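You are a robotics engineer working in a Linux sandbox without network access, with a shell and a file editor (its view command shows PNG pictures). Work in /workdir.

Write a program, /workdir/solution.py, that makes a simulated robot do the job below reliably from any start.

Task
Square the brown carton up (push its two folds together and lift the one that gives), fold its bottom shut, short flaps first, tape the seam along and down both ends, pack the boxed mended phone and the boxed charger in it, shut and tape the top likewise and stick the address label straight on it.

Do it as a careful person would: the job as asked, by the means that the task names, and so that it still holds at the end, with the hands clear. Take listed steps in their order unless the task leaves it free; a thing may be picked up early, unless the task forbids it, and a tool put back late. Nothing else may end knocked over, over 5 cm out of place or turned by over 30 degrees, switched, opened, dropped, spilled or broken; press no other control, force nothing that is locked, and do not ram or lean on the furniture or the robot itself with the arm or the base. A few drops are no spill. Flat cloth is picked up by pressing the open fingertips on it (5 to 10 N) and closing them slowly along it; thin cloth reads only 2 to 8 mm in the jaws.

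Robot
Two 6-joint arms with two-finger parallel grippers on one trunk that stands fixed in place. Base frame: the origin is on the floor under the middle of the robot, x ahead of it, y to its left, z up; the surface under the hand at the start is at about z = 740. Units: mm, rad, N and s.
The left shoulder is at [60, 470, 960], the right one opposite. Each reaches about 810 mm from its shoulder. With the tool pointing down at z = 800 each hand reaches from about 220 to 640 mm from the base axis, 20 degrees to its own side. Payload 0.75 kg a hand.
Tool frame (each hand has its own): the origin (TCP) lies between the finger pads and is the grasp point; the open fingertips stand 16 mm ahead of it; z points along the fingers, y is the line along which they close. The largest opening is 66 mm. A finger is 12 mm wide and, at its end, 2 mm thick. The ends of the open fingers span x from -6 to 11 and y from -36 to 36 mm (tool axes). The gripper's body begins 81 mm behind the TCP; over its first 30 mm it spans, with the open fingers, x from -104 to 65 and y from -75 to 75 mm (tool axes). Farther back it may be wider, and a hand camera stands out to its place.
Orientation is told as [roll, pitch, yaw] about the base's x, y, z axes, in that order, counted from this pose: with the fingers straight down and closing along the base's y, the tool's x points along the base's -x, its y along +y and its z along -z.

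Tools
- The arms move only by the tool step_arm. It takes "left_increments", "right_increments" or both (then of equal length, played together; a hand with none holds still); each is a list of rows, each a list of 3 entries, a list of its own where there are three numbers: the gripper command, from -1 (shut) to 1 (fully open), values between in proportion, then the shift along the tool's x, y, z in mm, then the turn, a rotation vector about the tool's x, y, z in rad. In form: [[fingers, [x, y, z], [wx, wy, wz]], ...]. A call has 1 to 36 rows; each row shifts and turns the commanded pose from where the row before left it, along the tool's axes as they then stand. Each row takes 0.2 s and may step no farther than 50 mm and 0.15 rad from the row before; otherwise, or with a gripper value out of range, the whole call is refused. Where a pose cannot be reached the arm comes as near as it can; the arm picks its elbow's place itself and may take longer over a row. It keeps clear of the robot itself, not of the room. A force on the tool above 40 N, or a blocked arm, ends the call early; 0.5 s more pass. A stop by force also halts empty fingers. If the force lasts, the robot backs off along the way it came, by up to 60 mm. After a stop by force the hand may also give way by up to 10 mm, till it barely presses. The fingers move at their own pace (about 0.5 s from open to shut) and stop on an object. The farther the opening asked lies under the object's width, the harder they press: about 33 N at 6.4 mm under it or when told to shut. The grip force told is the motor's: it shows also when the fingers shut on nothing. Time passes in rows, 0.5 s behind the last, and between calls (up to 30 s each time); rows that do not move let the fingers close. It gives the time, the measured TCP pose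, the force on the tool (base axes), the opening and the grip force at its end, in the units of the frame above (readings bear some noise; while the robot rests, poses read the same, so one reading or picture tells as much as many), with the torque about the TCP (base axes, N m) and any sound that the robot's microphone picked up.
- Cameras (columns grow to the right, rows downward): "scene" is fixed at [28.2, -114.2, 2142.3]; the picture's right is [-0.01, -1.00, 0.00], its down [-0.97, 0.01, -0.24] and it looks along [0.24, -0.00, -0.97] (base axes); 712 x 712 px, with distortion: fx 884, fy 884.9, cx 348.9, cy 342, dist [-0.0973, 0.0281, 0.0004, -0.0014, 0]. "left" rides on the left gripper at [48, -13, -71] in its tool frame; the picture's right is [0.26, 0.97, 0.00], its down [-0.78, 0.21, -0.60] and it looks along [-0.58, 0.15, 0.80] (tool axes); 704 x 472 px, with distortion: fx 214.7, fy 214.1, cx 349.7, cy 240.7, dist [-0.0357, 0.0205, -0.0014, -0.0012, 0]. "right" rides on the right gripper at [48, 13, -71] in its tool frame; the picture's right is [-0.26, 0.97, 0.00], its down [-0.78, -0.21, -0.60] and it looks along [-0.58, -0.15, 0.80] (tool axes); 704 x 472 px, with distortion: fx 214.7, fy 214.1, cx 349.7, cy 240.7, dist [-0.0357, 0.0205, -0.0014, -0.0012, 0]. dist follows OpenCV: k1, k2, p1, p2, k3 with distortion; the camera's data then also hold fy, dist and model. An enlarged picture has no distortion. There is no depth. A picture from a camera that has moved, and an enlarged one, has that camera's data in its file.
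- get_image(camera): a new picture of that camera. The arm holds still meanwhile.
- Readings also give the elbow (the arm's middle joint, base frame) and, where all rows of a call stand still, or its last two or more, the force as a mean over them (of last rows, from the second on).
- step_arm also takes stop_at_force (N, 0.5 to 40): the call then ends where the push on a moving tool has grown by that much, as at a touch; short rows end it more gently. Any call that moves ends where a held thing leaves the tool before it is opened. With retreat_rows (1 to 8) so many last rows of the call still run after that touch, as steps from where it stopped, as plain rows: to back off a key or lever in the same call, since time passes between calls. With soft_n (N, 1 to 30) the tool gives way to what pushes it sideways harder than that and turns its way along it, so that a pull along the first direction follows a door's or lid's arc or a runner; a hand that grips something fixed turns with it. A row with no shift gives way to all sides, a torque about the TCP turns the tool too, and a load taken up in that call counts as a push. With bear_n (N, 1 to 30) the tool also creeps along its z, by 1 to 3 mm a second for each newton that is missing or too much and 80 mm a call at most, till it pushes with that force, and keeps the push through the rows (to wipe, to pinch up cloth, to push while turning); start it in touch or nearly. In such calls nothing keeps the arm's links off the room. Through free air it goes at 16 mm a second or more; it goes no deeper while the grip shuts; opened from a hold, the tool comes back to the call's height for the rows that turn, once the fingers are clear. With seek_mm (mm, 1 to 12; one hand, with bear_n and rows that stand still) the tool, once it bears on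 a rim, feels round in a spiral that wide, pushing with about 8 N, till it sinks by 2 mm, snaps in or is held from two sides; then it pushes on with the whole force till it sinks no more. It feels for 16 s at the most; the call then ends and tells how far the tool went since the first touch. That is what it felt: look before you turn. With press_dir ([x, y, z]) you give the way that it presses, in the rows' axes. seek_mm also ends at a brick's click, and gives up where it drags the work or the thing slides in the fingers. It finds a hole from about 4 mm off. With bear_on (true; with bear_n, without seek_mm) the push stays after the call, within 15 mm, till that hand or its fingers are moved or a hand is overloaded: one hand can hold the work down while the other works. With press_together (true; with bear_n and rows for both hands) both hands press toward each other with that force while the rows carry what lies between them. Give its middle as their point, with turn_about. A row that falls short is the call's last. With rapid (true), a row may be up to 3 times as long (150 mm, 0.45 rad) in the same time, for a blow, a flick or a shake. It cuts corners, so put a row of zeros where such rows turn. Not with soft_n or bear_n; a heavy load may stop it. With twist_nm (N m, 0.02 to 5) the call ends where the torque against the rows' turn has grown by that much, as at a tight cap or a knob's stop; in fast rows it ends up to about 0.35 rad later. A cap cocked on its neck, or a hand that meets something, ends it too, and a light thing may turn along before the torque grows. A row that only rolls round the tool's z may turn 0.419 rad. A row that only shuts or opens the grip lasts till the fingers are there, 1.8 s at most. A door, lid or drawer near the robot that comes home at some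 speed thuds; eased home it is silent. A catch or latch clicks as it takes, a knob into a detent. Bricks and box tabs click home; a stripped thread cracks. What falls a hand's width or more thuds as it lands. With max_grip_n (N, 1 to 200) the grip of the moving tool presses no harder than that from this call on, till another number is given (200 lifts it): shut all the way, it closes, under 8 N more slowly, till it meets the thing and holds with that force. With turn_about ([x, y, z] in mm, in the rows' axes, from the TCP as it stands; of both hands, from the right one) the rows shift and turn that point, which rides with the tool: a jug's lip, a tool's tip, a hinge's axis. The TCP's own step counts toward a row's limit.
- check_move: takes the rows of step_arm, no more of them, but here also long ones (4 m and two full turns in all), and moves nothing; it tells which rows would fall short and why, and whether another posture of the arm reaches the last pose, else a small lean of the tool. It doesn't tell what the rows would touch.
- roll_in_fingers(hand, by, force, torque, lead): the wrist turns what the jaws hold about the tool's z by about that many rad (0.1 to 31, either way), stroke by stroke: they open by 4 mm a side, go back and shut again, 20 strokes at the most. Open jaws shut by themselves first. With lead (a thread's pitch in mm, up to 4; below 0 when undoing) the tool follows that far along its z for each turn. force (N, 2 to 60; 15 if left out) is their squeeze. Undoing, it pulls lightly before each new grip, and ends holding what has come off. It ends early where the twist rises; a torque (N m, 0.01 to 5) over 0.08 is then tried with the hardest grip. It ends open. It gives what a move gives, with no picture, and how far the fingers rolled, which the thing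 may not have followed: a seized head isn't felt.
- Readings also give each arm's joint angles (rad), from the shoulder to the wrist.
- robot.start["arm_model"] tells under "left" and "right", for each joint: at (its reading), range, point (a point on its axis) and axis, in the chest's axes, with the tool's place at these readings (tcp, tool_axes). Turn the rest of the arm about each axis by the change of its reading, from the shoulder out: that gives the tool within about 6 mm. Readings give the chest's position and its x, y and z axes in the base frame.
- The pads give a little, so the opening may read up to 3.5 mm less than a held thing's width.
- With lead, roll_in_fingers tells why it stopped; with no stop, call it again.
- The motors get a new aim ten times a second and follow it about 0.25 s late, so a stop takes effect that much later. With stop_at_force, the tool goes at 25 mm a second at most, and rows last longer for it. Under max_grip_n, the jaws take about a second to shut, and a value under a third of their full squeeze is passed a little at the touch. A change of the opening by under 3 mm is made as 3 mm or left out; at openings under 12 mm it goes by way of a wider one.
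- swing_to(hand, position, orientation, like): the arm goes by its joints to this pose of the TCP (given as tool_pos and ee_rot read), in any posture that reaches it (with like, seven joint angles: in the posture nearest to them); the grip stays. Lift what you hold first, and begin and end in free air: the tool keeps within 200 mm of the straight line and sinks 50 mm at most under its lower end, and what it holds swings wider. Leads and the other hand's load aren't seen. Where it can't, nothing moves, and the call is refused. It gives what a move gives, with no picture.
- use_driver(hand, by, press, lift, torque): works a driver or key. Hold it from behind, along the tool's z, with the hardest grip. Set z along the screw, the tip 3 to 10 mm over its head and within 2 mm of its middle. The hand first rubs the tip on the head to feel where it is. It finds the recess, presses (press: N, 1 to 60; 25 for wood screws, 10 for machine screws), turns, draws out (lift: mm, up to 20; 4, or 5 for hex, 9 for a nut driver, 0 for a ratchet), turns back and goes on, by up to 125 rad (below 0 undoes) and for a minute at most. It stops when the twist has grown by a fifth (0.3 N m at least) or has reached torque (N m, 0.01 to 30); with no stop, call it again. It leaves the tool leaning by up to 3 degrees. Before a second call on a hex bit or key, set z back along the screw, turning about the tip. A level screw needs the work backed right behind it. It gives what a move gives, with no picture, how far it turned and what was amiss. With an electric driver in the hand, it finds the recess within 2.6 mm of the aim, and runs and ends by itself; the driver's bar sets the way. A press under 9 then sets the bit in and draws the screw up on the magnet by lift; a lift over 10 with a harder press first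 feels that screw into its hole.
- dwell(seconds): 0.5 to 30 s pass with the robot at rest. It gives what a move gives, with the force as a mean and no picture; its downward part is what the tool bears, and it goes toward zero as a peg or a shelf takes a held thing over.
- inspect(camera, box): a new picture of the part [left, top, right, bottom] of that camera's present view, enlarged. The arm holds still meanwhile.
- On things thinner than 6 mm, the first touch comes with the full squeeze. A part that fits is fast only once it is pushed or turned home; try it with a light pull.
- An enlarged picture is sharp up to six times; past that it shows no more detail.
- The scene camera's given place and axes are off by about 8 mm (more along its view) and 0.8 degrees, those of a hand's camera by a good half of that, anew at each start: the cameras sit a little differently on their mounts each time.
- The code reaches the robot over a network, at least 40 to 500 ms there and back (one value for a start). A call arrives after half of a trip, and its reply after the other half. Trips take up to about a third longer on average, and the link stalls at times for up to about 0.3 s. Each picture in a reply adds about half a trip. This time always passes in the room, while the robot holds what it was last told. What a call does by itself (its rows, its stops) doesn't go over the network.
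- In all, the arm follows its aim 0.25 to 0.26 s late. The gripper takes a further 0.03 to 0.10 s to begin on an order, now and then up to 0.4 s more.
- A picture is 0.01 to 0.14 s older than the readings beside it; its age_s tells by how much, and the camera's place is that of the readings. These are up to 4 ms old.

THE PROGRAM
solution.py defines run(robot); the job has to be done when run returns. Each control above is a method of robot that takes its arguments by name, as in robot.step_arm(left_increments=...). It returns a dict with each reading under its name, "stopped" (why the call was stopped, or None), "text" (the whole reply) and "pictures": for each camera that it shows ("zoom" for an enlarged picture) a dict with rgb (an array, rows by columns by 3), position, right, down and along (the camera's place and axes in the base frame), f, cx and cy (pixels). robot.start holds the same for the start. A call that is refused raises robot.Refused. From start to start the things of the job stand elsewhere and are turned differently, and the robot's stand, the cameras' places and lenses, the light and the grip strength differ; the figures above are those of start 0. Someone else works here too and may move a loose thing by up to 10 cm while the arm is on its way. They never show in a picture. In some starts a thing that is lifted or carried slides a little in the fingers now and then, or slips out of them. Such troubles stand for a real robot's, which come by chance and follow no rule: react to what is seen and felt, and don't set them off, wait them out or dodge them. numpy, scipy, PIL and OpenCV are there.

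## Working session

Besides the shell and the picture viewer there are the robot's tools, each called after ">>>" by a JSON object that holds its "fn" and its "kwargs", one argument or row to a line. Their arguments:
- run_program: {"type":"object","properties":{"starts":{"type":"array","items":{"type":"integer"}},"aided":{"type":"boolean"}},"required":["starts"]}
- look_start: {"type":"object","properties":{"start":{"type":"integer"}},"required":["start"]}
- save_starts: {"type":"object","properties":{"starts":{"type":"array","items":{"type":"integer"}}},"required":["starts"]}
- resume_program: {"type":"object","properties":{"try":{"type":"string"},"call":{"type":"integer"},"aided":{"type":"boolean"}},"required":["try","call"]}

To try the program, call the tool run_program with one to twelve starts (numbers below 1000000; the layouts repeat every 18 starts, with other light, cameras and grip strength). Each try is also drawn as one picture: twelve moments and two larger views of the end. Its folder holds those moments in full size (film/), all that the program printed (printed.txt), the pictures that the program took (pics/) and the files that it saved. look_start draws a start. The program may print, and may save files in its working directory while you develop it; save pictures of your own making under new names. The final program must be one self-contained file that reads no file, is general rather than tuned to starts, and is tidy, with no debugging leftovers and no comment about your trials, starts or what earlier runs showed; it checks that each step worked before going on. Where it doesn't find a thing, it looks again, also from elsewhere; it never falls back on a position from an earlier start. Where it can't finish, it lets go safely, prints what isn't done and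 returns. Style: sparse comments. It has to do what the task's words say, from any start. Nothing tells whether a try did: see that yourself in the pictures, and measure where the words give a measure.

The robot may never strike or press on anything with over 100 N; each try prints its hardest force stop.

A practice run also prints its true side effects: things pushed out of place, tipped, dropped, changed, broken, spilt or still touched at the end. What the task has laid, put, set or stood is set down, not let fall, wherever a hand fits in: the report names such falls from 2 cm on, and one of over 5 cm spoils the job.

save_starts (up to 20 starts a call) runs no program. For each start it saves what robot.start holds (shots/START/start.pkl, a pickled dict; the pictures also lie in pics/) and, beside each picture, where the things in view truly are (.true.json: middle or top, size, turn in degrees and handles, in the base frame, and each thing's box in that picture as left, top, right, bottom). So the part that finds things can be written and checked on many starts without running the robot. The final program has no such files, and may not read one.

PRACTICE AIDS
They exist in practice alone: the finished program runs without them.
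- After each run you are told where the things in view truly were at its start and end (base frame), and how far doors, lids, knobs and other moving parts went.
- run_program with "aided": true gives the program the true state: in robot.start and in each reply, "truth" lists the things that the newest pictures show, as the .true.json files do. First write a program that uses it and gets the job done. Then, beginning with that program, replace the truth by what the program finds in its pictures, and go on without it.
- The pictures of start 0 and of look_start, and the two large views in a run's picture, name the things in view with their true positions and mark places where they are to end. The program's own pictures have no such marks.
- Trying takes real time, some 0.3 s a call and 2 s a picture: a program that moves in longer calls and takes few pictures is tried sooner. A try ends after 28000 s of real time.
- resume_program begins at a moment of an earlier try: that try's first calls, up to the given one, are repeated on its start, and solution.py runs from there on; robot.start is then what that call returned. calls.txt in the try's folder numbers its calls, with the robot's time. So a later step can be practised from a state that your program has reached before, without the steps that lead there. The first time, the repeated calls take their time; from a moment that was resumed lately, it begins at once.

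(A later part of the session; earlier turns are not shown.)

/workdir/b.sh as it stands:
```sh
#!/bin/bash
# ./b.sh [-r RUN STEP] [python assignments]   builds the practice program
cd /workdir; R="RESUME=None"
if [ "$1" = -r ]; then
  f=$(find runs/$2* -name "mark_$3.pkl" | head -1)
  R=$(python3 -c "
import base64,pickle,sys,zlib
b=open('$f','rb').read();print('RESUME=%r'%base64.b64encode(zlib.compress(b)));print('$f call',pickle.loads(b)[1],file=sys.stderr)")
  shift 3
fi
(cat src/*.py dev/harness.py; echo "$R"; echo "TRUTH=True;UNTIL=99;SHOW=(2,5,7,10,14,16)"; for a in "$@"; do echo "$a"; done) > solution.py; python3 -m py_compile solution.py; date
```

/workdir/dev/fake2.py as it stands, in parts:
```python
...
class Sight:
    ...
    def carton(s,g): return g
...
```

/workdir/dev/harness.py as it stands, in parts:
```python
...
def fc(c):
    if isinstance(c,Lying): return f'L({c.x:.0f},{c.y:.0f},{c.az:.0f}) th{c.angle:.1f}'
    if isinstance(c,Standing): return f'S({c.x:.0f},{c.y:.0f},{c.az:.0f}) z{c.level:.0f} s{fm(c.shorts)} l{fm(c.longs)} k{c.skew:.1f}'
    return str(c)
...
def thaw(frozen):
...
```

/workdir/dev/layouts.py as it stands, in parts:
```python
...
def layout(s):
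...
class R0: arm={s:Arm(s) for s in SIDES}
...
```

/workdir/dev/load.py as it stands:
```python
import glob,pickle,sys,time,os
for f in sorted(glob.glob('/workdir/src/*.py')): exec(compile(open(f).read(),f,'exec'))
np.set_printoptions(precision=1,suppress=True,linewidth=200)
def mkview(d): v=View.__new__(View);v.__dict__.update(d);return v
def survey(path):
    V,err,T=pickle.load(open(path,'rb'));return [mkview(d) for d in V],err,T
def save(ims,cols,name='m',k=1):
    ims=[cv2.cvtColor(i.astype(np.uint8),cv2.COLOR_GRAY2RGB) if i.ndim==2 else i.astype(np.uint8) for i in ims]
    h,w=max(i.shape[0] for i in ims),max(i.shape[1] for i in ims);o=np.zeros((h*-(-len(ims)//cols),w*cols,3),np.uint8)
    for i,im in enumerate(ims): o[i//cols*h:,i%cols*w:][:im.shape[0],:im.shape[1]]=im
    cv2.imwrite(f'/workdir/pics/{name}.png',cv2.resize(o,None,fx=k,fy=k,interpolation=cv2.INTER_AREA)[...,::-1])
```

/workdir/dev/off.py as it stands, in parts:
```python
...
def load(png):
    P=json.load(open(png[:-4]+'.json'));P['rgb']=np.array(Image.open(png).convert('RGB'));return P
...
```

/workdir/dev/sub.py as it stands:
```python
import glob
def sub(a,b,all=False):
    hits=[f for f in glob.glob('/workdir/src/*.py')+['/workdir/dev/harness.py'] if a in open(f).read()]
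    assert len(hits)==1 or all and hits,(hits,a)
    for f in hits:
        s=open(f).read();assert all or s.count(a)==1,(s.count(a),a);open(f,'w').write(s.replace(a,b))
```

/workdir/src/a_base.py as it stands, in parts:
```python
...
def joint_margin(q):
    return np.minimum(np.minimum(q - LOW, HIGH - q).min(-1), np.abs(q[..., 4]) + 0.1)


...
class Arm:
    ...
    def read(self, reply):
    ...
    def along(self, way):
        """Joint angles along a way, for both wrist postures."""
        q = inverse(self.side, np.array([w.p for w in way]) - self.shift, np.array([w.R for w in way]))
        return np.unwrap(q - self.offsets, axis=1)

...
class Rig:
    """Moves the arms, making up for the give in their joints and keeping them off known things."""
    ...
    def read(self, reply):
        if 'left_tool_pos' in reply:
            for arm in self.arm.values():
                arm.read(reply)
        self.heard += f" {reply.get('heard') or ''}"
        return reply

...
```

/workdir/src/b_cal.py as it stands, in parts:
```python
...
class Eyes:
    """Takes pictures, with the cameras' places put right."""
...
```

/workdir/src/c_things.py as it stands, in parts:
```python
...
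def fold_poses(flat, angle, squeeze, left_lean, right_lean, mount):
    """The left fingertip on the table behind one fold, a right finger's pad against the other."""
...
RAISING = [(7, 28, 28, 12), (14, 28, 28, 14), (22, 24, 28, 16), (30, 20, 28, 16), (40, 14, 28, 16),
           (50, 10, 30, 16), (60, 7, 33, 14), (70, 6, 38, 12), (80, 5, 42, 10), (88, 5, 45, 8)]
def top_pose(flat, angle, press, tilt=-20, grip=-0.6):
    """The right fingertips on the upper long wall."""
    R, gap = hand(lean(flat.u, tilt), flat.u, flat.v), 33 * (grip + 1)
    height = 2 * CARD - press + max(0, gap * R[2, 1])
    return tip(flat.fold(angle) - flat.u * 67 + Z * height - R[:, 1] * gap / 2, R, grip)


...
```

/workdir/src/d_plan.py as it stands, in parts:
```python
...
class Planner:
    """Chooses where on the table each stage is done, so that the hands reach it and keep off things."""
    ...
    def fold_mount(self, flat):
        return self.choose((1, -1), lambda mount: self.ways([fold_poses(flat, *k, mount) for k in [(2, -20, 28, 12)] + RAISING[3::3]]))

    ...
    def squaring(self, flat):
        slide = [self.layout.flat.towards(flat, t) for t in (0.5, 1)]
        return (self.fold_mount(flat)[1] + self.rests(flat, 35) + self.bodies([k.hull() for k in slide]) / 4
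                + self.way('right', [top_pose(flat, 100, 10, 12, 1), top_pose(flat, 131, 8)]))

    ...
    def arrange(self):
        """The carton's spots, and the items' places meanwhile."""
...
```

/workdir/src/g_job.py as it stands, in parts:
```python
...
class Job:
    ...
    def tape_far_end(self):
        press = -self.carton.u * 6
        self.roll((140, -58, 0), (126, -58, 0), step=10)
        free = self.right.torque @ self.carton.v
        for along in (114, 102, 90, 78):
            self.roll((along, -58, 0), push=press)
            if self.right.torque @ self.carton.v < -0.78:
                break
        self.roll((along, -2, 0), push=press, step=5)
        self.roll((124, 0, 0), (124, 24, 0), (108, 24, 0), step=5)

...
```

```bash
cd /workdir && python3 - <<'E'
import sys;sys.argv=['x']
exec(open('/workdir/dev/layouts.py').read().split("if __name__")[0])
for s in (13,0,1,5):
    L=layout(s);P=Planner(R0,L);S,items=P.arrange();f=S.flat;print(s,f,P.fold_mount(f))
    a=R0.arm['right'];m=P.fold_mount(f)[0]
    way=[fold_poses(f,*k,m)[1] for k in [(2,-20,28,12)]+RAISING[3::3]]+[top_pose(f,88,3,0,1),top_pose(f,88,8,12,1),top_pose(f,100,10,12,1),top_pose(f,100,10),top_pose(f,131,8)]
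    q=a.along(way);np.set_printoptions(precision=2)
    for k in q: print(joint_margin(k))
    if s==13: print(q)
E
```

```text
13 Lying(x=335, y=np.int64(40), az=-90, angle=2) (-1, np.float64(0.0))
[0.62 0.8  0.92 0.72 0.63 0.46 0.25 0.66 0.38]
[ 0.24  0.23  0.12 -0.   -0.09 -0.19 -0.19  0.14  0.1 ]
[[[ 0.68  0.42  2.09  0.33  0.52  0.41]
  [ 0.74  0.29  1.98  0.32  0.7   0.52]
  [ 0.84  0.3   1.75  0.2   0.92  0.73]
  [ 0.97  0.5   1.35  0.09  1.18  0.94]
  [ 1.    0.59  1.2   0.    1.35  1.  ]
  [ 1.05  0.76  0.91 -0.1   1.65  1.05]
  [ 1.07  0.93  0.61 -0.1   1.79  1.06]
  [ 0.98  0.56  1.32  0.23  0.98  0.88]
  [ 1.06  0.84  0.92  0.19  1.08  0.99]]

 [[ 0.68  0.42  2.09 -2.81 -0.52 -2.73]
  [ 0.74  0.29  1.98 -2.82 -0.7  -2.63]
  [ 0.84  0.3   1.75 -2.94 -0.92 -2.41]
  [ 0.97  0.5   1.35 -3.06 -1.18 -2.2 ]
  [ 1.    0.59  1.2  -3.14 -1.35 -2.14]
  [ 1.05  0.76  0.91 -3.25 -1.65 -2.1 ]
  [ 1.07  0.93  0.61 -3.24 -1.79 -2.08]
  [ 0.98  0.56  1.32 -2.91 -0.98 -2.26]
  [ 1.06  0.84  0.92 -2.95 -1.08 -2.15]]]
0 Lying(x=355, y=np.int64(-70), az=-90, angle=2) (1, np.float64(0.017848132997399464))
[0.62 0.82 1.   0.95 0.88 0.77 0.68 0.89 0.68]
[-0.07  0.08  0.17  0.03 -0.09 -0.22 -0.21  0.23  0.19]
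1 Lying(x=365, y=np.int64(-120), az=-90, angle=2) (1, np.float64(0.0))
[0.64 0.85 1.01 1.03 0.96 0.86 0.79 0.96 0.77]
[ 0.05 -0.09 -0.38 -0.69 -0.81 -0.93 -0.97 -0.58 -0.71]
5 Lying(x=345, y=np.int64(-70), az=-90.0, angle=2) (-1, np.float64(0.0))
[0.6  0.8  0.99 0.97 0.9  0.79 0.7  0.91 0.7 ]
[-0.07  0.09  0.17  0.03 -0.09 -0.22 -0.21  0.23  0.19]
```

```bash
cd /workdir && python3 - <<'E'
exec(open('dev/sub.py').read())
sub("[top_pose(flat, 100, 10, 12, 1), top_pose(flat, 131, 8)]","[top_pose(flat, 100, 10, 12, 1), top_pose(flat, 100, 10, 12), top_pose(flat, 131, 8)]")
sub("        free = self.right.torque @ self.carton.v\n","")
E
python3 dev/fake2.py 13 10 16
```

```text
13 1086s 456c cpu9 
10 1051s 441c cpu11  [16 rleaf -4 tape_far_end:395] [16 rplat 3 tape_near_end:417] [17 lplat -6 label:482]
16 1078s 446c cpu13  [1 lfeed -11 make_room:192] [8 rroll 1 carry:261] [17 lplat -10 take_label:456]/workdir/src/a_base.py:277: UserWarning: Gimbal lock detected. Setting third angle to zero since it is not possible to uniquely determine all angles.
  return self.read(getattr(self.robot, name)(**arguments))
/workdir/src/a_base.py:467: UserWarning: Gimbal lock detected. Setting third angle to zero since it is not possible to uniquely determine all angles.
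  self.travel(side, q[0])
```

```bash
cd /workdir && ./b.sh 'SHOW=(2,7,16)'
```

```text
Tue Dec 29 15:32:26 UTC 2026
```

>>> {"fn": "run_program", "kwargs": {
  "starts": [0,2,3,4,5,6,8,10],
  "aided": true
}}

```text
start 0: the program ran to its end; ended at 1061 s after 594 calls; force stops 0; side effects: none; picture: runs/065_start0/film.png
truly, at the start (base frame, mm): brown carton middle [395.0, -110.0, 742.0], turned -108.0 degrees; boxed mended phone middle [271.0, 123.0, 765.0], turned -80.0 degrees; brown carton inside top [352.0, -96.0, 818.0], turned -108.0 degrees; boxed charger middle [446.0, 204.0, 755.0], turned -162.0 degrees; address label middle [582.0, 137.0, 815.0], turned -88.0 degrees; brown carton front bottom flap middle [310.0, -82.0, 742.0], turned to 0.0 degrees (shut 90.0, open 0.0); brown carton left bottom flap middle [325.0, -50.0, 748.0], turned to 0.0 degrees (shut 90.0, open 0.0); brown carton back bottom flap middle [264.0, -225.0, 751.0], turned to 0.0 degrees (shut 90.0, open 0.0); brown carton left wall middle [406.0, -77.0, 748.0], turned to 2.0 degrees (shut 90.0, open 0.0); brown carton back wall middle [348.0, -253.0, 751.0], turned to 178.0 degrees (shut 90.0, open 0.0); brown carton left top flap middle [486.0, -103.0, 748.0], turned to 0.0 degrees (shut 90.0, open 0.0); brown carton front top flap middle [479.0, -138.0, 742.0], turned to 0.0 degrees (shut 90.0, open 0.0); brown carton back top flap middle [433.0, -280.0, 751.0], turned to 0.0 degrees (shut 90.0, open 0.0); label feeder middle [608.0, 138.0, 777.0], turned -88.0 degrees; grey caddy middle [391.0, 440.0, 764.0], turned -90.0 degrees; red tape gun middle [394.0, -471.0, 769.0], turned 10.0 degrees
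truly, at the end (base frame, mm): brown carton middle [400.0, -235.0, 792.0], turned 179.0 degrees; address label middle [393.0, -131.0, 845.0], turned -94.0 degrees; orange press pad middle [315.0, -654.0, 767.0], turned -90.0 degrees; press pad rest middle [315.0, -654.0, 752.0], turned -90.0 degrees; red dust blower middle [450.0, 605.0, 800.0], turned -90.0 degrees; bare display middle [308.0, -758.0, 766.0], turned -90.0 degrees; cracked black glass middle [324.0, -758.0, 768.0], turned -90.0 degrees; red tape gun middle [386.0, -464.0, 769.0], turned 11.0 degrees
truly, parts that move: brown carton front bottom flap turns from 90 (shut) to 0 (open) degrees: 0 at the start, -1.1 to 90.4 on the way, 90 at the end; brown carton left bottom flap turns from 90 (shut) to 0 (open) degrees: 0 at the start, 0 to 154.1 on the way, 89.7 at the end; brown carton back bottom flap turns from 90 (shut) to 0 (open) degrees: 0 at the start, 0 to 90.4 on the way, 90 at the end; brown carton left wall turns from 90 (shut) to 0 (open) degrees: 2 at the start, 2 to 133.7 on the way, 87.4 at the end; brown carton back wall turns from 90 (shut) to 0 (open) degrees: 178 at the start, 46.3 to 178 on the way, 92.6 at the end; brown carton left top flap turns from 90 (shut) to 0 (open) degrees: 0 at the start, 0 to 153.3 on the way, 92.7 at the end; brown carton front top flap turns from 90 (shut) to 0 (open) degrees: 0 at the start, -41.3 to 90.4 on the way, 90.3 at the end; brown carton back top flap turns from 90 (shut) to 0 (open) degrees: 0 at the start, -39.7 to 90.4 on the way, 90.4 at the end
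2 L(361,-69,-90) th91.0
7 S(379,-138,1) z916 s[93 93] l[90 90] k2.6
   charger at [-40 1 762] 180.0 0
   phone at [15 -3 771] 0.0 5
16 S(397,-156,-1) z842 s[93 93] l[90 90] k-2.6
   label [-5 27 2] skew -3.0 0 [844.0, 846.0]
calls 594 cpu 22

start 2: the program ran to its end; ended at 1138 s after 618 calls; force stops 0; side effects: none; picture: runs/065_start2/film.png
truly, at the start (base frame, mm): brown carton middle [418.0, 47.0, 742.0], turned -93.0 degrees; boxed mended phone middle [243.0, 255.0, 765.0], turned -87.0 degrees; brown carton inside top [373.0, 50.0, 818.0], turned -93.0 degrees; boxed charger middle [432.0, 240.0, 755.0], turned -80.0 degrees; address label middle [533.0, 263.0, 815.0], turned -84.0 degrees; brown carton back bottom flap middle [320.0, -97.0, 751.0], turned to 0.0 degrees (shut 90.0, open 0.0); brown carton front bottom flap middle [329.0, 52.0, 742.0], turned to 0.0 degrees (shut 90.0, open 0.0); brown carton left bottom flap middle [335.0, 87.0, 748.0], turned to 0.0 degrees (shut 90.0, open 0.0); brown carton back wall middle [409.0, -103.0, 751.0], turned to 178.0 degrees (shut 90.0, open 0.0); brown carton left wall middle [420.0, 82.0, 748.0], turned to 2.0 degrees (shut 90.0, open 0.0); label feeder middle [559.0, 265.0, 777.0], turned -84.0 degrees; brown carton back top flap middle [497.0, -108.0, 751.0], turned to 0.0 degrees (shut 90.0, open 0.0); grey caddy middle [391.0, 540.0, 764.0], turned -90.0 degrees; brown carton front top flap middle [507.0, 42.0, 742.0], turned to 0.0 degrees (shut 90.0, open 0.0); brown carton left top flap middle [505.0, 77.0, 748.0], turned to 0.0 degrees (shut 90.0, open 0.0)
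truly, at the end (base frame, mm): brown carton middle [401.0, -237.0, 792.0], turned 180.0 degrees; address label middle [399.0, -134.0, 845.0], turned -94.0 degrees; orange press pad middle [315.0, -554.0, 767.0], turned -90.0 degrees; bare display middle [308.0, -658.0, 766.0], turned -90.0 degrees; cracked black glass middle [324.0, -658.0, 768.0], turned -90.0 degrees; press pad rest middle [315.0, -554.0, 752.0], turned -90.0 degrees; display rest middle [308.0, -704.0, 752.0], turned -90.0 degrees; bare display middle [308.0, -750.0, 766.0], turned -90.0 degrees; cracked gold glass middle [324.0, -750.0, 768.0], turned -90.0 degrees; grey caddy middle [391.0, 540.0, 764.0], turned -90.0 degrees; red dust blower middle [450.0, 705.0, 800.0], turned -90.0 degrees
truly, parts that move: brown carton back bottom flap turns from 90 (shut) to 0 (open) degrees: 0 at the start, 0 to 90.4 on the way, 90 at the end; brown carton front bottom flap turns from 90 (shut) to 0 (open) degrees: 0 at the start, -1.4 to 90.4 on the way, 90 at the end; brown carton left bottom flap turns from 90 (shut) to 0 (open) degrees: 0 at the start, 0 to 154.5 on the way, 89.7 at the end; brown carton back wall turns from 90 (shut) to 0 (open) degrees: 178 at the start, 46 to 178 on the way, 92.3 at the end; brown carton left wall turns from 90 (shut) to 0 (open) degrees: 2 at the start, 2 to 134 on the way, 87.7 at the end; brown carton back top flap turns from 90 (shut) to 0 (open) degrees: 0 at the start, -41.9 to 90.4 on the way, 90.3 at the end; brown carton front top flap turns from 90 (shut) to 0 (open) degrees: 0 at the start, -39.5 to 90.4 on the way, 90.2 at the end; brown carton left top flap turns from 90 (shut) to 0 (open) degrees: 0 at the start, 0 to 153.2 on the way, 92.6 at the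 end
2 L(335,-8,-89) th91.5
7 S(376,-133,2) z916 s[93 93] l[90 90] k2.6
   charger at [-43 -1 762] 0.0 0
   phone at [15 0 771] 0.0 5
16 S(400,-158,-1) z842 s[93 93] l[90 90] k-2.3
   label [1 26 2] skew -4.0 0 [844.0, 845.0]
calls 618 cpu 23

start 3: the program crashed; ended at 63 s after 31 calls; force stops 0; side effects: none; picture: runs/065_start3/film.png
truly, at the start (base frame, mm): brown carton middle [480.0, -30.0, 742.0], turned -90.0 degrees; boxed mended phone middle [381.0, 276.0, 765.0], turned -71.0 degrees; brown carton inside top [435.0, -30.0, 818.0], turned -90.0 degrees; boxed charger middle [496.0, 266.0, 755.0], turned 115.0 degrees; address label middle [615.0, 205.0, 815.0], turned -90.0 degrees; brown carton front bottom flap middle [391.0, -30.0, 742.0], turned to 0.0 degrees (shut 90.0, open 0.0); brown carton left bottom flap middle [395.0, 5.0, 748.0], turned to 0.0 degrees (shut 90.0, open 0.0); brown carton back bottom flap middle [391.0, -180.0, 751.0], turned to 0.0 degrees (shut 90.0, open 0.0); brown carton left wall middle [480.0, 5.0, 748.0], turned to 2.0 degrees (shut 90.0, open 0.0); brown carton back wall middle [480.0, -180.0, 751.0], turned to 178.0 degrees (shut 90.0, open 0.0); brown carton left top flap middle [565.0, 5.0, 748.0], turned to 0.0 degrees (shut 90.0, open 0.0); brown carton front top flap middle [569.0, -30.0, 742.0], turned to 0.0 degrees (shut 90.0, open 0.0); brown carton back top flap middle [569.0, -180.0, 751.0], turned to 0.0 degrees (shut 90.0, open 0.0); label feeder middle [641.0, 205.0, 777.0], turned -90.0 degrees; grey caddy middle [491.0, 490.0, 764.0], turned -90.0 degrees
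truly, at the end (base frame, mm): brown carton middle [480.0, -30.0, 742.0], turned -90.0 degrees; boxed mended phone middle [381.0, 276.0, 765.0], turned -71.0 degrees; brown carton inside top [435.0, -30.0, 818.0], turned -90.0 degrees; boxed charger middle [496.0, 266.0, 755.0], turned 115.0 degrees; address label middle [615.0, 205.0, 815.0], turned -90.0 degrees; orange press pad middle [415.0, -604.0, 767.0], turned -90.0 degrees; press pad rest middle [415.0, -604.0, 752.0], turned -90.0 degrees; bare display middle [408.0, -708.0, 766.0], turned -90.0 degrees; cracked black glass middle [424.0, -708.0, 768.0], turned -90.0 degrees
truly, parts that move: brown carton front bottom flap turns from 90 (shut) to 0 (open) degrees: 0 at the start, 0 to 0 on the way, 0 at the end; brown carton left bottom flap turns from 90 (shut) to 0 (open) degrees: 0 at the start, 0 to 0 on the way, 0 at the end; brown carton back bottom flap turns from 90 (shut) to 0 (open) degrees: 0 at the start, 0 to 0 on the way, 0 at the end; brown carton left wall turns from 90 (shut) to 0 (open) degrees: 2 at the start, 2 to 2 on the way, 2 at the end; brown carton back wall turns from 90 (shut) to 0 (open) degrees: 178 at the start, 178 to 178 on the way, 178 at the end; brown carton left top flap turns from 90 (shut) to 0 (open) degrees: 0 at the start, 0 to 0 on the way, 0 at the end; brown carton front top flap turns from 90 (shut) to 0 (open) degrees: 0 at the start, 0 to 0 on the way, 0 at the end; brown carton back top flap turns from 90 (shut) to 0 (open) degrees: 0 at the start, 0 to 0 on the way, 0 at the end
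calls 31 cpu 10
Traceback (most recent call last):
  File "solution.py", line 1760, in run
    job.attempt(step);log('DONE',fc(job.carton))
    ~~~~~~~~~~~^^^^^^
  File "solution.py", line 1131, in attempt
    return step()
  File "solution.py", line 1758, in step
    try: steps[k][1]()
         ~~~~~~~~~~~^^
  File "solution.py", line 1179, in survey
    layout = self.sight.survey()
  File "solution.py", line 1735, in g
    try: r=f(*a);return r
           ~^^^^
  File "solution.py", line 1676, in survey
    s.eyes.calibrate();s.eyes.picture('scene');gun=true_gun();g=gun.p+gun.R@GUN_MIDDLE;label=true_label();t=T['leaflet']
                                                                                                            ~^^^^^^^^^^^
KeyError: 'leaflet'

start 4: the program ran to its end; ended at 1072 s after 585 calls; force stops 0; side effects: none; picture: runs/065_start4/film.png
truly, at the start (base frame, mm): brown carton middle [503.0, -60.0, 742.0], turned -83.0 degrees; boxed mended phone middle [348.0, 245.0, 765.0], turned 93.0 degrees; brown carton inside top [459.0, -65.0, 818.0], turned -83.0 degrees; boxed charger middle [381.0, 102.0, 755.0], turned 89.0 degrees; address label middle [486.0, 167.0, 815.0], turned -81.0 degrees; brown carton front bottom flap middle [415.0, -71.0, 742.0], turned to 0.0 degrees (shut 90.0, open 0.0); brown carton left bottom flap middle [415.0, -35.0, 748.0], turned to 0.0 degrees (shut 90.0, open 0.0); brown carton back bottom flap middle [433.0, -219.0, 751.0], turned to 0.0 degrees (shut 90.0, open 0.0); label feeder middle [512.0, 171.0, 777.0], turned -81.0 degrees; brown carton left wall middle [499.0, -25.0, 748.0], turned to 2.0 degrees (shut 90.0, open 0.0); brown carton back wall middle [521.0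, -209.0, 751.0], turned to 178.0 degrees (shut 90.0, open 0.0); brown carton left top flap middle [583.0, -15.0, 748.0], turned to 0.0 degrees (shut 90.0, open 0.0); brown carton front top flap middle [591.0, -49.0, 742.0], turned to 0.0 degrees (shut 90.0, open 0.0); brown carton back top flap middle [609.0, -198.0, 751.0], turned to 0.0 degrees (shut 90.0, open 0.0); grey caddy middle [441.0, 440.0, 764.0], turned -90.0 degrees; red tape gun middle [444.0, -471.0, 769.0], turned 10.0 degrees
truly, at the end (base frame, mm): brown carton middle [409.0, -238.0, 792.0], turned 180.0 degrees; address label middle [407.0, -134.0, 845.0], turned -94.0 degrees; orange press pad middle [365.0, -654.0, 767.0], turned -90.0 degrees; press pad rest middle [365.0, -654.0, 752.0], turned -90.0 degrees; bare display middle [358.0, -758.0, 766.0], turned -90.0 degrees; cracked black glass middle [374.0, -758.0, 768.0], turned -90.0 degrees
truly, parts that move: brown carton front bottom flap turns from 90 (shut) to 0 (open) degrees: 0 at the start, -0.9 to 90.4 on the way, 90 at the end; brown carton left bottom flap turns from 90 (shut) to 0 (open) degrees: 0 at the start, 0 to 154.3 on the way, 89.7 at the end; brown carton back bottom flap turns from 90 (shut) to 0 (open) degrees: 0 at the start, 0 to 90.4 on the way, 90 at the end; brown carton left wall turns from 90 (shut) to 0 (open) degrees: 2 at the start, 2 to 134.6 on the way, 87.7 at the end; brown carton back wall turns from 90 (shut) to 0 (open) degrees: 178 at the start, 45.4 to 178 on the way, 92.3 at the end; brown carton left top flap turns from 90 (shut) to 0 (open) degrees: 0 at the start, 0 to 153.9 on the way, 93.2 at the end; brown carton front top flap turns from 90 (shut) to 0 (open) degrees: 0 at the start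, -43.6 to 90.4 on the way, 90.3 at the end; brown carton back top flap turns from 90 (shut) to 0 (open) degrees: 0 at the start, -38.8 to 90.4 on the way, 90.3 at the end
2 L(362,-120,-89) th92.1
7 S(381,-143,1) z916 s[93 93] l[90 90] k2.6
   charger at [-43 4 762] -12.0 0
   phone at [15 1 771] 168.0 5
16 S(407,-159,-1) z842 s[93 93] l[90 90] k-2.3
   label [1 27 2] skew -4.0 0 [844.0, 846.0]
calls 585 cpu 25

start 5: the program ran to its end; ended at 1049 s after 589 calls; force stops 0; side effects: none; picture: runs/065_start5/film.png
truly, at the start (base frame, mm): brown carton middle [355.0, -84.0, 742.0], turned -102.0 degrees; boxed mended phone middle [306.0, 251.0, 765.0], turned 176.0 degrees; brown carton inside top [311.0, -75.0, 818.0], turned -102.0 degrees; boxed charger middle [292.0, 110.0, 755.0], turned -80.0 degrees; address label middle [512.0, 115.0, 815.0], turned -79.0 degrees; label feeder middle [537.0, 120.0, 777.0], turned -79.0 degrees; brown carton left wall middle [362.0, -50.0, 748.0], turned to 2.0 degrees (shut 90.0, open 0.0); brown carton back wall middle [324.0, -231.0, 751.0], turned to 178.0 degrees (shut 90.0, open 0.0); brown carton front bottom flap middle [268.0, -66.0, 742.0], turned to 0.0 degrees (shut 90.0, open 0.0); brown carton left bottom flap middle [279.0, -32.0, 748.0], turned to 0.0 degrees (shut 90.0, open 0.0); brown carton back bottom flap middle [237.0, -212.0, 751.0], turned to 0.0 degrees (shut 90.0, open 0.0); brown carton left top flap middle [445.0, -68.0, 748.0], turned to 0.0 degrees (shut 90.0, open 0.0); brown carton front top flap middle [442.0, -103.0, 742.0], turned to 0.0 degrees (shut 90.0, open 0.0); brown carton back top flap middle [411.0, -249.0, 751.0], turned to 0.0 degrees (shut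 90.0, open 0.0); grey caddy middle [391.0, 440.0, 764.0], turned -90.0 degrees; red tape gun middle [394.0, -471.0, 769.0], turned 10.0 degrees
truly, at the end (base frame, mm): brown carton middle [407.0, -232.0, 792.0], turned -180.0 degrees; address label middle [401.0, -132.0, 845.0], turned -94.0 degrees; orange press pad middle [315.0, -654.0, 767.0], turned -90.0 degrees; press pad rest middle [315.0, -654.0, 752.0], turned -90.0 degrees; red dust blower middle [450.0, 605.0, 800.0], turned -90.0 degrees; bare display middle [308.0, -758.0, 766.0], turned -90.0 degrees; cracked black glass middle [324.0, -758.0, 768.0], turned -90.0 degrees; red tape gun middle [389.0, -467.0, 769.0], turned 14.0 degrees
truly, parts that move: brown carton left wall turns from 90 (shut) to 0 (open) degrees: 2 at the start, 2 to 135 on the way, 87.5 at the end; brown carton back wall turns from 90 (shut) to 0 (open) degrees: 178 at the start, 45 to 178 on the way, 92.5 at the end; brown carton front bottom flap turns from 90 (shut) to 0 (open) degrees: 0 at the start, -0.9 to 90.4 on the way, 90 at the end; brown carton left bottom flap turns from 90 (shut) to 0 (open) degrees: 0 at the start, 0 to 154.1 on the way, 89.7 at the end; brown carton back bottom flap turns from 90 (shut) to 0 (open) degrees: 0 at the start, 0 to 90.4 on the way, 90 at the end; brown carton left top flap turns from 90 (shut) to 0 (open) degrees: 0 at the start, 0 to 153.7 on the way, 93.3 at the end; brown carton front top flap turns from 90 (shut) to 0 (open) degrees: 0 at the start, -44.1 to 90.4 on the way, 90.3 at the end; brown carton back top flap turns from 90 (shut) to 0 (open) degrees: 0 at the start, -37.2 to 90.4 on the way, 90.4 at the end
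2 L(340,-88,-100) th92.9
7 S(383,-133,2) z916 s[93 93] l[90 90] k2.6
   charger at [-42 3 762] 4.0 0
   phone at [16 1 770] -178.0 5
16 S(404,-153,0) z842 s[93 93] l[90 90] k-2.5
   label [-3 23 2] skew -4.0 0 [844.0, 845.0]
calls 589 cpu 26

start 6: the program ran to its end; ended at 1175 s after 603 calls; force stops 0; side effects: none; picture: runs/065_start6/film.png
truly, at the start (base frame, mm): brown carton middle [404.0, -190.0, 742.0], turned -90.0 degrees; boxed mended phone middle [298.0, 17.0, 765.0], turned 150.0 degrees; brown carton inside top [359.0, -190.0, 818.0], turned -90.0 degrees; boxed charger middle [384.0, 160.0, 755.0], turned 1.0 degrees; address label middle [515.0, 55.0, 815.0], turned -90.0 degrees; brown carton back wall middle [405.0, -340.0, 751.0], turned to 178.0 degrees (shut 90.0, open 0.0); brown carton back bottom flap middle [316.0, -340.0, 751.0], turned to 0.0 degrees (shut 90.0, open 0.0); brown carton back top flap middle [494.0, -339.0, 751.0], turned to 0.0 degrees (shut 90.0, open 0.0); brown carton left wall middle [404.0, -155.0, 748.0], turned to 2.0 degrees (shut 90.0, open 0.0); brown carton front bottom flap middle [315.0, -190.0, 742.0], turned to 0.0 degrees (shut 90.0, open 0.0); brown carton left bottom flap middle [319.0, -155.0, 748.0], turned to 0.0 degrees (shut 90.0, open 0.0); brown carton front top flap middle [493.0, -189.0, 742.0], turned to 0.0 degrees (shut 90.0, open 0.0); brown carton left top flap middle [489.0, -154.0, 748.0], turned to 0.0 degrees (shut 90.0, open 0.0); label feeder middle [541.0, 55.0, 777.0], turned -90.0 degrees; red tape gun middle [394.0, -571.0, 769.0], turned 10.0 degrees; leaflet middle [769.0, -285.0, 873.0], turned -90.0 degrees
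truly, at the end (base frame, mm): brown carton middle [401.0, -231.0, 792.0], turned -180.0 degrees; address label middle [397.0, -127.0, 845.0], turned -94.0 degrees; red tape gun middle [396.0, -573.0, 769.0], turned 12.0 degrees; red dust blower middle [450.0, 505.0, 800.0], turned -90.0 degrees; orange press pad middle [315.0, -754.0, 767.0], turned -90.0 degrees; press pad rest middle [315.0, -754.0, 752.0], turned -90.0 degrees
truly, parts that move: brown carton back wall turns from 90 (shut) to 0 (open) degrees: 178 at the start, 45 to 178 on the way, 92.3 at the end; brown carton back bottom flap turns from 90 (shut) to 0 (open) degrees: 0 at the start, 0 to 90.4 on the way, 90 at the end; brown carton back top flap turns from 90 (shut) to 0 (open) degrees: 0 at the start, -36.7 to 90.4 on the way, 90.4 at the end; brown carton left wall turns from 90 (shut) to 0 (open) degrees: 2 at the start, 2 to 135 on the way, 87.7 at the end; brown carton front bottom flap turns from 90 (shut) to 0 (open) degrees: 0 at the start, -0.7 to 90.4 on the way, 90 at the end; brown carton left bottom flap turns from 90 (shut) to 0 (open) degrees: 0 at the start, 0 to 154.4 on the way, 89.7 at the end; brown carton front top flap turns from 90 (shut) to 0 (open) degrees: 0 at the start, -48.5 to 90.4 on the way, 90.3 at the end; brown carton left top flap turns from 90 (shut) to 0 (open) degrees: 0 at the start, 0 to 153.8 on the way, 93.1 at the end
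2 L(355,-154,-92) th92.9
7 S(390,-144,3) z916 s[93 93] l[90 90] k2.3
   charger at [-35 -2 762] -4.0 8
   phone at [18 1 771] 176.0 5
16 S(398,-152,0) z842 s[93 93] l[90 90] k-2.3
   label [-1 27 2] skew -4.0 0 [844.0, 845.0]
calls 603 cpu 28

start 8: the program ran to its end; ended at 1159 s after 626 calls; force stops 0; side effects: none; picture: runs/065_start8/film.png
truly, at the start (base frame, mm): brown carton middle [353.0, -244.0, 742.0], turned -78.0 degrees; boxed mended phone middle [374.0, 82.0, 765.0], turned -164.0 degrees; brown carton inside top [310.0, -253.0, 818.0], turned -78.0 degrees; boxed charger middle [289.0, -34.0, 755.0], turned -26.0 degrees; address label middle [536.0, 42.0, 815.0], turned -95.0 degrees; brown carton back wall middle [384.0, -390.0, 751.0], turned to 178.0 degrees (shut 90.0, open 0.0); brown carton back top flap middle [471.0, -372.0, 751.0], turned to 0.0 degrees (shut 90.0, open 0.0); brown carton back bottom flap middle [297.0, -409.0, 751.0], turned to 0.0 degrees (shut 90.0, open 0.0); red tape gun middle [394.0, -571.0, 769.0], turned 10.0 degrees; brown carton front top flap middle [440.0, -225.0, 742.0], turned to 0.0 degrees (shut 90.0, open 0.0); brown carton left wall middle [346.0, -209.0, 748.0], turned to 2.0 degrees (shut 90.0, open 0.0); brown carton left top flap middle [429.0, -192.0, 748.0], turned to 0.0 degrees (shut 90.0, open 0.0); brown carton front bottom flap middle [266.0, -262.0, 742.0], turned to 0.0 degrees (shut 90.0, open 0.0); brown carton left bottom flap middle [263.0, -227.0, 748.0], turned to 0.0 degrees (shut 90.0, open 0.0); label feeder middle [562.0, 40.0, 777.0], turned -95.0 degrees; leaflet middle [746.0, -313.0, 873.0], turned -98.0 degrees
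truly, at the end (base frame, mm): brown carton middle [408.0, -231.0, 792.0], turned -180.0 degrees; address label middle [403.0, -126.0, 845.0], turned -93.0 degrees; red dust blower middle [450.0, 505.0, 800.0], turned -90.0 degrees; red tape gun middle [400.0, -571.0, 769.0], turned 11.0 degrees; orange press pad middle [315.0, -754.0, 767.0], turned -90.0 degrees; press pad rest middle [315.0, -754.0, 752.0], turned -90.0 degrees
truly, parts that move: brown carton back wall turns from 90 (shut) to 0 (open) degrees: 178 at the start, 45.5 to 178 on the way, 92.1 at the end; brown carton back top flap turns from 90 (shut) to 0 (open) degrees: 0 at the start, -39 to 90.4 on the way, 90.4 at the end; brown carton back bottom flap turns from 90 (shut) to 0 (open) degrees: 0 at the start, 0 to 90.4 on the way, 90 at the end; brown carton front top flap turns from 90 (shut) to 0 (open) degrees: 0 at the start, -45.2 to 90.4 on the way, 90.3 at the end; brown carton left wall turns from 90 (shut) to 0 (open) degrees: 2 at the start, 2 to 134.5 on the way, 87.9 at the end; brown carton left top flap turns from 90 (shut) to 0 (open) degrees: 0 at the start, 0 to 153.6 on the way, 93 at the end; brown carton front bottom flap turns from 90 (shut) to 0 (open) degrees: 0 at the start, -1 to 90.4 on the way, 90 at the end; brown carton left bottom flap turns from 90 (shut) to 0 (open) degrees: 0 at the start, 0 to 154.2 on the way, 89.7 at the end
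  @40 step 1 Trying again: stopped in row 3 (left hand): the held thing left the tool; the commanded pose is now the measured one
2 L(347,-137,-87) th92.2
7 S(388,-141,3) z916 s[93 93] l[90 90] k2.1
   charger at [-38 2 762] -4.0 0
   phone at [18 -0 771] 176.0 5
  @477 step 16 Trying again: stopped in row 10 (right hand): the held thing left the tool; the commanded pose is now the measured one
16 S(406,-152,0) z842 s[93 93] l[90 90] k-2.1
   label [-2 28 2] skew -3.0 0 [844.0, 845.0]
calls 626 cpu 26

start 10: the program ran to its end; ended at 1079 s after 599 calls; force stops 0; side effects: none; picture: runs/065_start10/film.png
truly, at the start (base frame, mm): brown carton middle [277.0, -137.0, 742.0], turned -93.0 degrees; boxed mended phone middle [286.0, 149.0, 765.0], turned 159.0 degrees; brown carton inside top [232.0, -135.0, 818.0], turned -93.0 degrees; boxed charger middle [272.0, 44.0, 755.0], turned -8.0 degrees; address label middle [485.0, 119.0, 815.0], turned -108.0 degrees; label feeder middle [510.0, 111.0, 777.0], turned -108.0 degrees; brown carton left top flap middle [364.0, -106.0, 748.0], turned to 0.0 degrees (shut 90.0, open 0.0); brown carton left wall middle [279.0, -102.0, 748.0], turned to 2.0 degrees (shut 90.0, open 0.0); brown carton front top flap middle [366.0, -141.0, 742.0], turned to 0.0 degrees (shut 90.0, open 0.0); brown carton left bottom flap middle [194.0, -98.0, 748.0], turned to 0.0 degrees (shut 90.0, open 0.0); brown carton back top flap middle [359.0, -291.0, 751.0], turned to 0.0 degrees (shut 90.0, open 0.0); brown carton back wall middle [270.0, -287.0, 751.0], turned to 178.0 degrees (shut 90.0, open 0.0); brown carton front bottom flap middle [188.0, -133.0, 742.0], turned to 0.0 degrees (shut 90.0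, open 0.0); brown carton back bottom flap middle [181.0, -283.0, 751.0], turned to 0.0 degrees (shut 90.0, open 0.0); leaflet middle [619.0, -195.0, 873.0], turned -89.0 degrees; grey caddy middle [341.0, 390.0, 764.0], turned -90.0 degrees
truly, at the end (base frame, mm): brown carton middle [368.0, -248.0, 792.0], turned -178.0 degrees; address label middle [359.0, -134.0, 845.0], turned -88.0 degrees; red dust blower middle [400.0, 555.0, 800.0], turned -90.0 degrees; orange press pad middle [265.0, -704.0, 767.0], turned -90.0 degrees; red tape gun middle [338.0, -517.0, 769.0], turned 11.0 degrees; press pad rest middle [265.0, -704.0, 752.0], turned -90.0 degrees; blue spray bottle middle [480.0, 550.0, 799.0], turned -90.0 degrees; cracked black glass middle [274.0, -808.0, 768.0], turned -90.0 degrees; bare display middle [258.0, -808.0, 766.0], turned -90.0 degrees
truly, parts that move: brown carton left top flap turns from 90 (shut) to 0 (open) degrees: 0 at the start, 0 to 152.9 on the way, 92.6 at the end; brown carton left wall turns from 90 (shut) to 0 (open) degrees: 2 at the start, 2 to 135 on the way, 87.4 at the end; brown carton front top flap turns from 90 (shut) to 0 (open) degrees: 0 at the start, -46.8 to 90.4 on the way, 90.2 at the end; brown carton left bottom flap turns from 90 (shut) to 0 (open) degrees: 0 at the start, 0 to 154.1 on the way, 89.7 at the end; brown carton back top flap turns from 90 (shut) to 0 (open) degrees: 0 at the start, -40.1 to 90.4 on the way, 90.4 at the end; brown carton back wall turns from 90 (shut) to 0 (open) degrees: 178 at the start, 45 to 178 on the way, 92.6 at the end; brown carton front bottom flap turns from 90 (shut) to 0 (open) degrees: 0 at the start, -0.5 to 90.4 on the way, 90 at the end; brown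 carton back bottom flap turns from 90 (shut) to 0 (open) degrees: 0 at the start, 0 to 90.4 on the way, 90 at the end
2 L(349,-111,-90) th92.9
7 S(383,-140,2) z916 s[93 93] l[90 90] k2.6
   charger at [-36 -2 762] 4.0 8
   phone at [19 2 771] -177.0 5
16 S(360,-164,3) z842 s[93 93] l[90 90] k-2.6
   label [-2 38 2] skew 0.0 0 [844.0, 845.0]
calls 599 cpu 26
```

```bash
cd /workdir
cat > dev/rec.py <<'E'
exec(open('/workdir/dev/load.py').read())
OFFLINE=True;_k=(Rig.call,Rig.play,Eyes.view,run)
exec(open('/workdir/dev/harness.py').read())
Rig.call,Rig.play,Eyes.view,run=_k
def records(run,kinds=None,steps=None):
    d=glob.glob(f'/workdir/runs/{run}')[0];out=[]
    for i,f in enumerate(pickle.load(open(d+'/record.pkl','rb'))):
        if kinds and f[0]['kind'] not in kinds or steps is not None and f[0]['step'] not in steps: continue
        r=thaw(f);r['i']=i;r['run']=os.path.basename(d)
        for v in r['views']:
            p=glob.glob(f'{d}/pics/{v.n:03d}_*.png');assert len(p)==1,(p,v.n);v.path=p[0];v.rgb=cv2.imread(p[0])[...,::-1].copy()
        out.append(r)
    return out
RUNS=['064_start1','064_start7']+[f'065_start{k}' for k in (0,2,4,5,6,8,10)]
E
python3 - <<'E'
exec(open('/workdir/dev/rec.py').read())
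R=records('065_start4')
print([(r['i'],r['step'],r['kind'],len(r['views'])) for r in R])
C=[r for r in R if r['kind']=='carton'];seen=set();ims=[]
for r in C:
    k=fc(r['result'])
    if k in seen: continue
    seen.add(k);ims.append(r['views'][0].rgb);print(r['step'],k,ims[-1].shape,r['views'][0].f,r['views'][0].c)
save(ims[:20],5,k=.5)
E
```

```text
Traceback (most recent call last):
  File "<stdin>", line 2, in <module>
  File "<string>", line 11, in records
AssertionError: ([], 5)
```

View /workdir/pics/m.png

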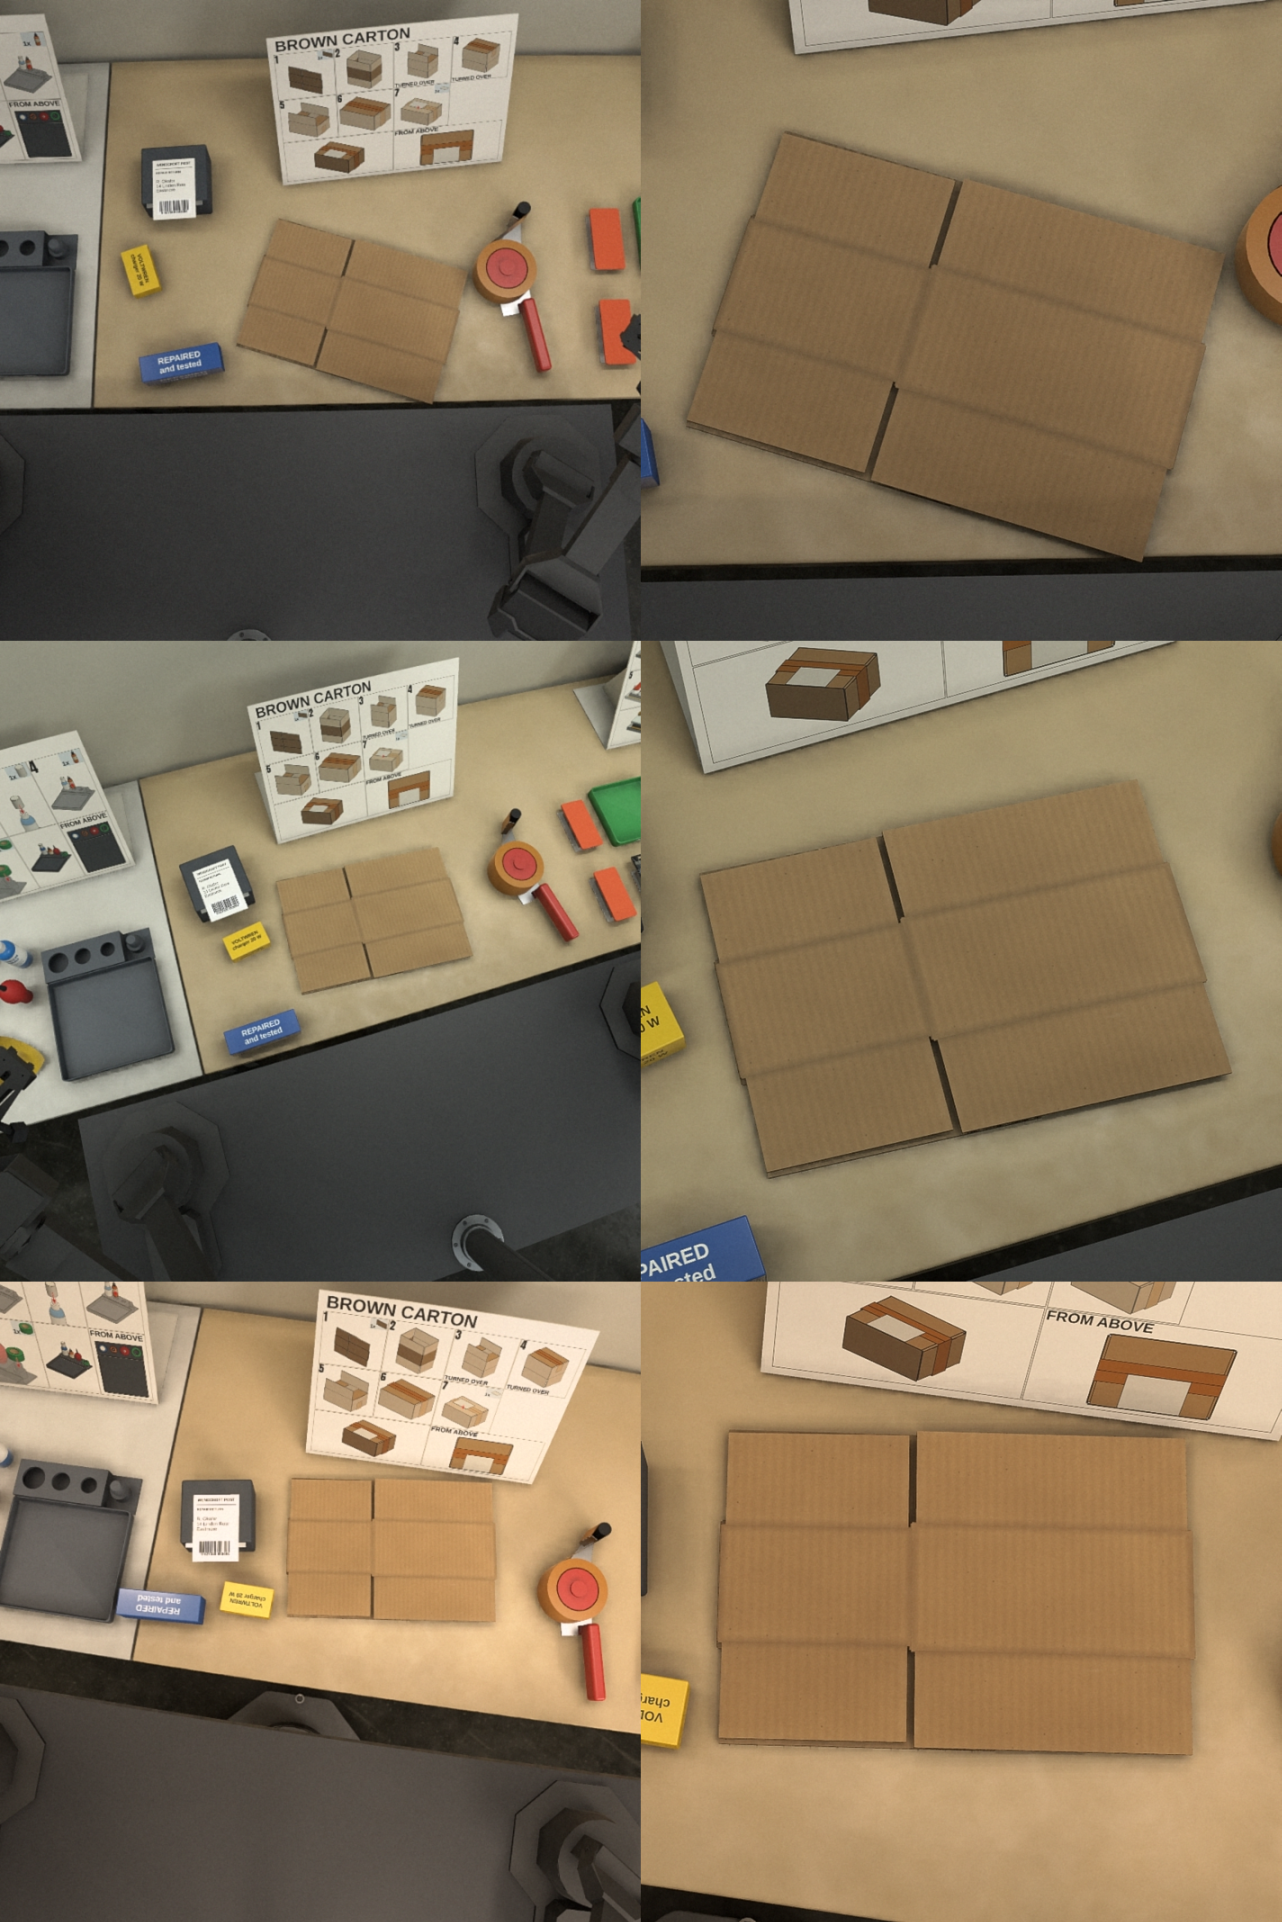

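```bash
cd /workdir && ls runs/065_start4/pics | head -50 | tr '\n' ' '; ls runs/065_start4/pics | wc -l; head -12 runs/065_start4/calls.txt; grep -c . runs/065_start4/calls.txt; grep -cE 'get_image|inspect' runs/065_start4/calls.txt
```

```text
000_left.json 000_left.png 000_right.json 000_right.png 000_scene.json 000_scene.png 002_zoom.json 002_zoom.png 003_zoom.json 003_zoom.png 006_left.json 006_left.png 007_right.json 007_right.png 009_left.json 009_left.png 010_right.json 010_right.png 013_left.json 013_left.png 014_right.json 014_right.png 016_left.json 016_left.png 017_right.json 017_right.png 020_left.json 020_left.png 021_right.json 021_right.png 024_left.json 024_left.png 025_right.json 025_right.png 027_left.json 027_left.png 028_right.json 028_right.png 031_left.json 031_left.png 032_right.json 032_right.png 037_scene.json 037_scene.png 038_zoom.json 038_zoom.png 040_zoom.json 040_zoom.png 041_zoom.json 041_zoom.png 288
1 4.7 s step_arm
2 4.8 s inspect
3 4.9 s inspect
4 9.8 s step_arm
5 9.8 s get_image
6 10.0 s get_image
7 13.6 s step_arm
8 13.7 s get_image
9 13.9 s get_image
10 19.8 s step_arm
11 19.8 s get_image
12 20.0 s get_image
585
141
```

```bash
cd /workdir && python3 - <<'E'
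s=open('dev/rec.py').read()
s=s.replace(";out=[]\n",";out=[]\n    calls=[int(l.split()[0]) for l in open(d+'/calls.txt') if 'get_image' in l or 'inspect' in l]\n    files=sorted(glob.glob(d+'/pics/*.png'),key=lambda f:int(os.path.basename(f).split('_')[0]));files=dict(zip(calls,files[-len(calls):]))\n")
s=s.replace("p=glob.glob(f'{d}/pics/{v.n:03d}_*.png');assert len(p)==1,(p,v.n);v.path=p[0];v.rgb=cv2.imread(p[0])","v.path=files[v.n];v.rgb=cv2.imread(v.path)")
open('dev/rec.py','w').write(s)
exec(open('/workdir/dev/rec.py').read())
R=records('065_start4')
print(' '.join(f"{r['i']}:{r['step']}{r['kind']}{len(r['views'])}" for r in R))
C=[r for r in R if r['kind']=='carton'];seen=set();ims=[]
for r in C:
    k=fc(r['result'])
    if k in seen: continue
    seen.add(k);ims.append(r['views'][0].rgb);print(r['step'],k)
print(ims[-1].shape,r['views'][0].f,r['views'][0].c)
save(ims[:20],5,k=.45)
E
```

```text
0:0survey19 1:1item1 2:1item1 3:1item1 4:1item_still_there2 5:1held_item1 6:1item1 7:1carton1 8:1still_there3 9:1carton1 10:2carton1 11:2still_there3 12:2carton1 13:3carton1 14:3still_there3 15:3carton1 16:4carton1 17:4still_there3 18:4carton1 19:5carton1 20:5still_there3 21:5carton1 22:6carton1 23:6still_there3 24:6carton1 25:7carton1 26:7gun1 27:7gun_still_there2 28:7held_gun1 29:7still_there3 30:7held_gun1 31:7held_gun1 32:7held_gun1 33:7held_gun1 34:7carton1 35:7taped1 36:8carton1 37:8still_there3 38:8carton1 39:9carton1 40:9still_there3 41:9carton1 42:10carton1 43:10still_there3 44:10carton1 45:11carton1 46:11item1 47:11item_still_there2 48:11held_item1 49:11held_item1 50:11carton1 51:11inside1 52:12carton1 53:12item1 54:12item_still_there2 55:12held_item1 56:12held_item1 57:12carton1 58:12inside1 59:13carton1 60:13still_there3 61:13carton1 62:14carton1 63:14still_there3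 64:14carton1 65:15carton1 66:15still_there3 67:15carton1 68:16carton1 69:16gun1 70:16gun_still_there2 71:16held_gun1 72:16still_there3 73:16held_gun1 74:16held_gun1 75:16held_gun1 76:16held_gun1 77:16carton1 78:16taped1 79:17carton1 80:17label1 81:17label_still_there2 82:17still_there3 83:17held_label2 84:17carton1 85:17labelled1
1 L(503,-60,-83) th2.0
1 L(363,-116,-88) th2.0
2 L(362,-120,-89) th92.1
3 S(370,-123,-88) z916 s[0 0] l[0 0] k0.6
4 S(368,-128,-88) z916 s[93 93] l[0 0] k1.5
5 S(383,-145,1) z916 s[93 93] l[-1 0] k2.6
6 S(381,-145,1) z916 s[93 93] l[53 53] k2.6
7 S(381,-143,1) z916 s[93 93] l[90 90] k2.6
8 S(385,-132,-4) z842 s[0 0] l[0 0] k-2.6
9 S(383,-134,-4) z842 s[0 0] l[-20 -20] k-2.6
10 S(376,-6,78) z842 s[0 0] l[-20 -20] k-2.6
13 S(373,-11,78) z842 s[93 93] l[-20 -20] k-2.5
14 S(407,-160,-1) z842 s[93 93] l[-20 -20] k-2.5
15 S(406,-161,-1) z842 s[93 93] l[53 53] k-2.3
16 S(407,-159,-1) z842 s[93 93] l[90 90] k-2.3
17 S(406,-161,0) z842 s[93 93] l[90 90] k-2.3
(712, 712, 3) [1350.6 1350.6] [ 255.2  -22.  1782.1]
```

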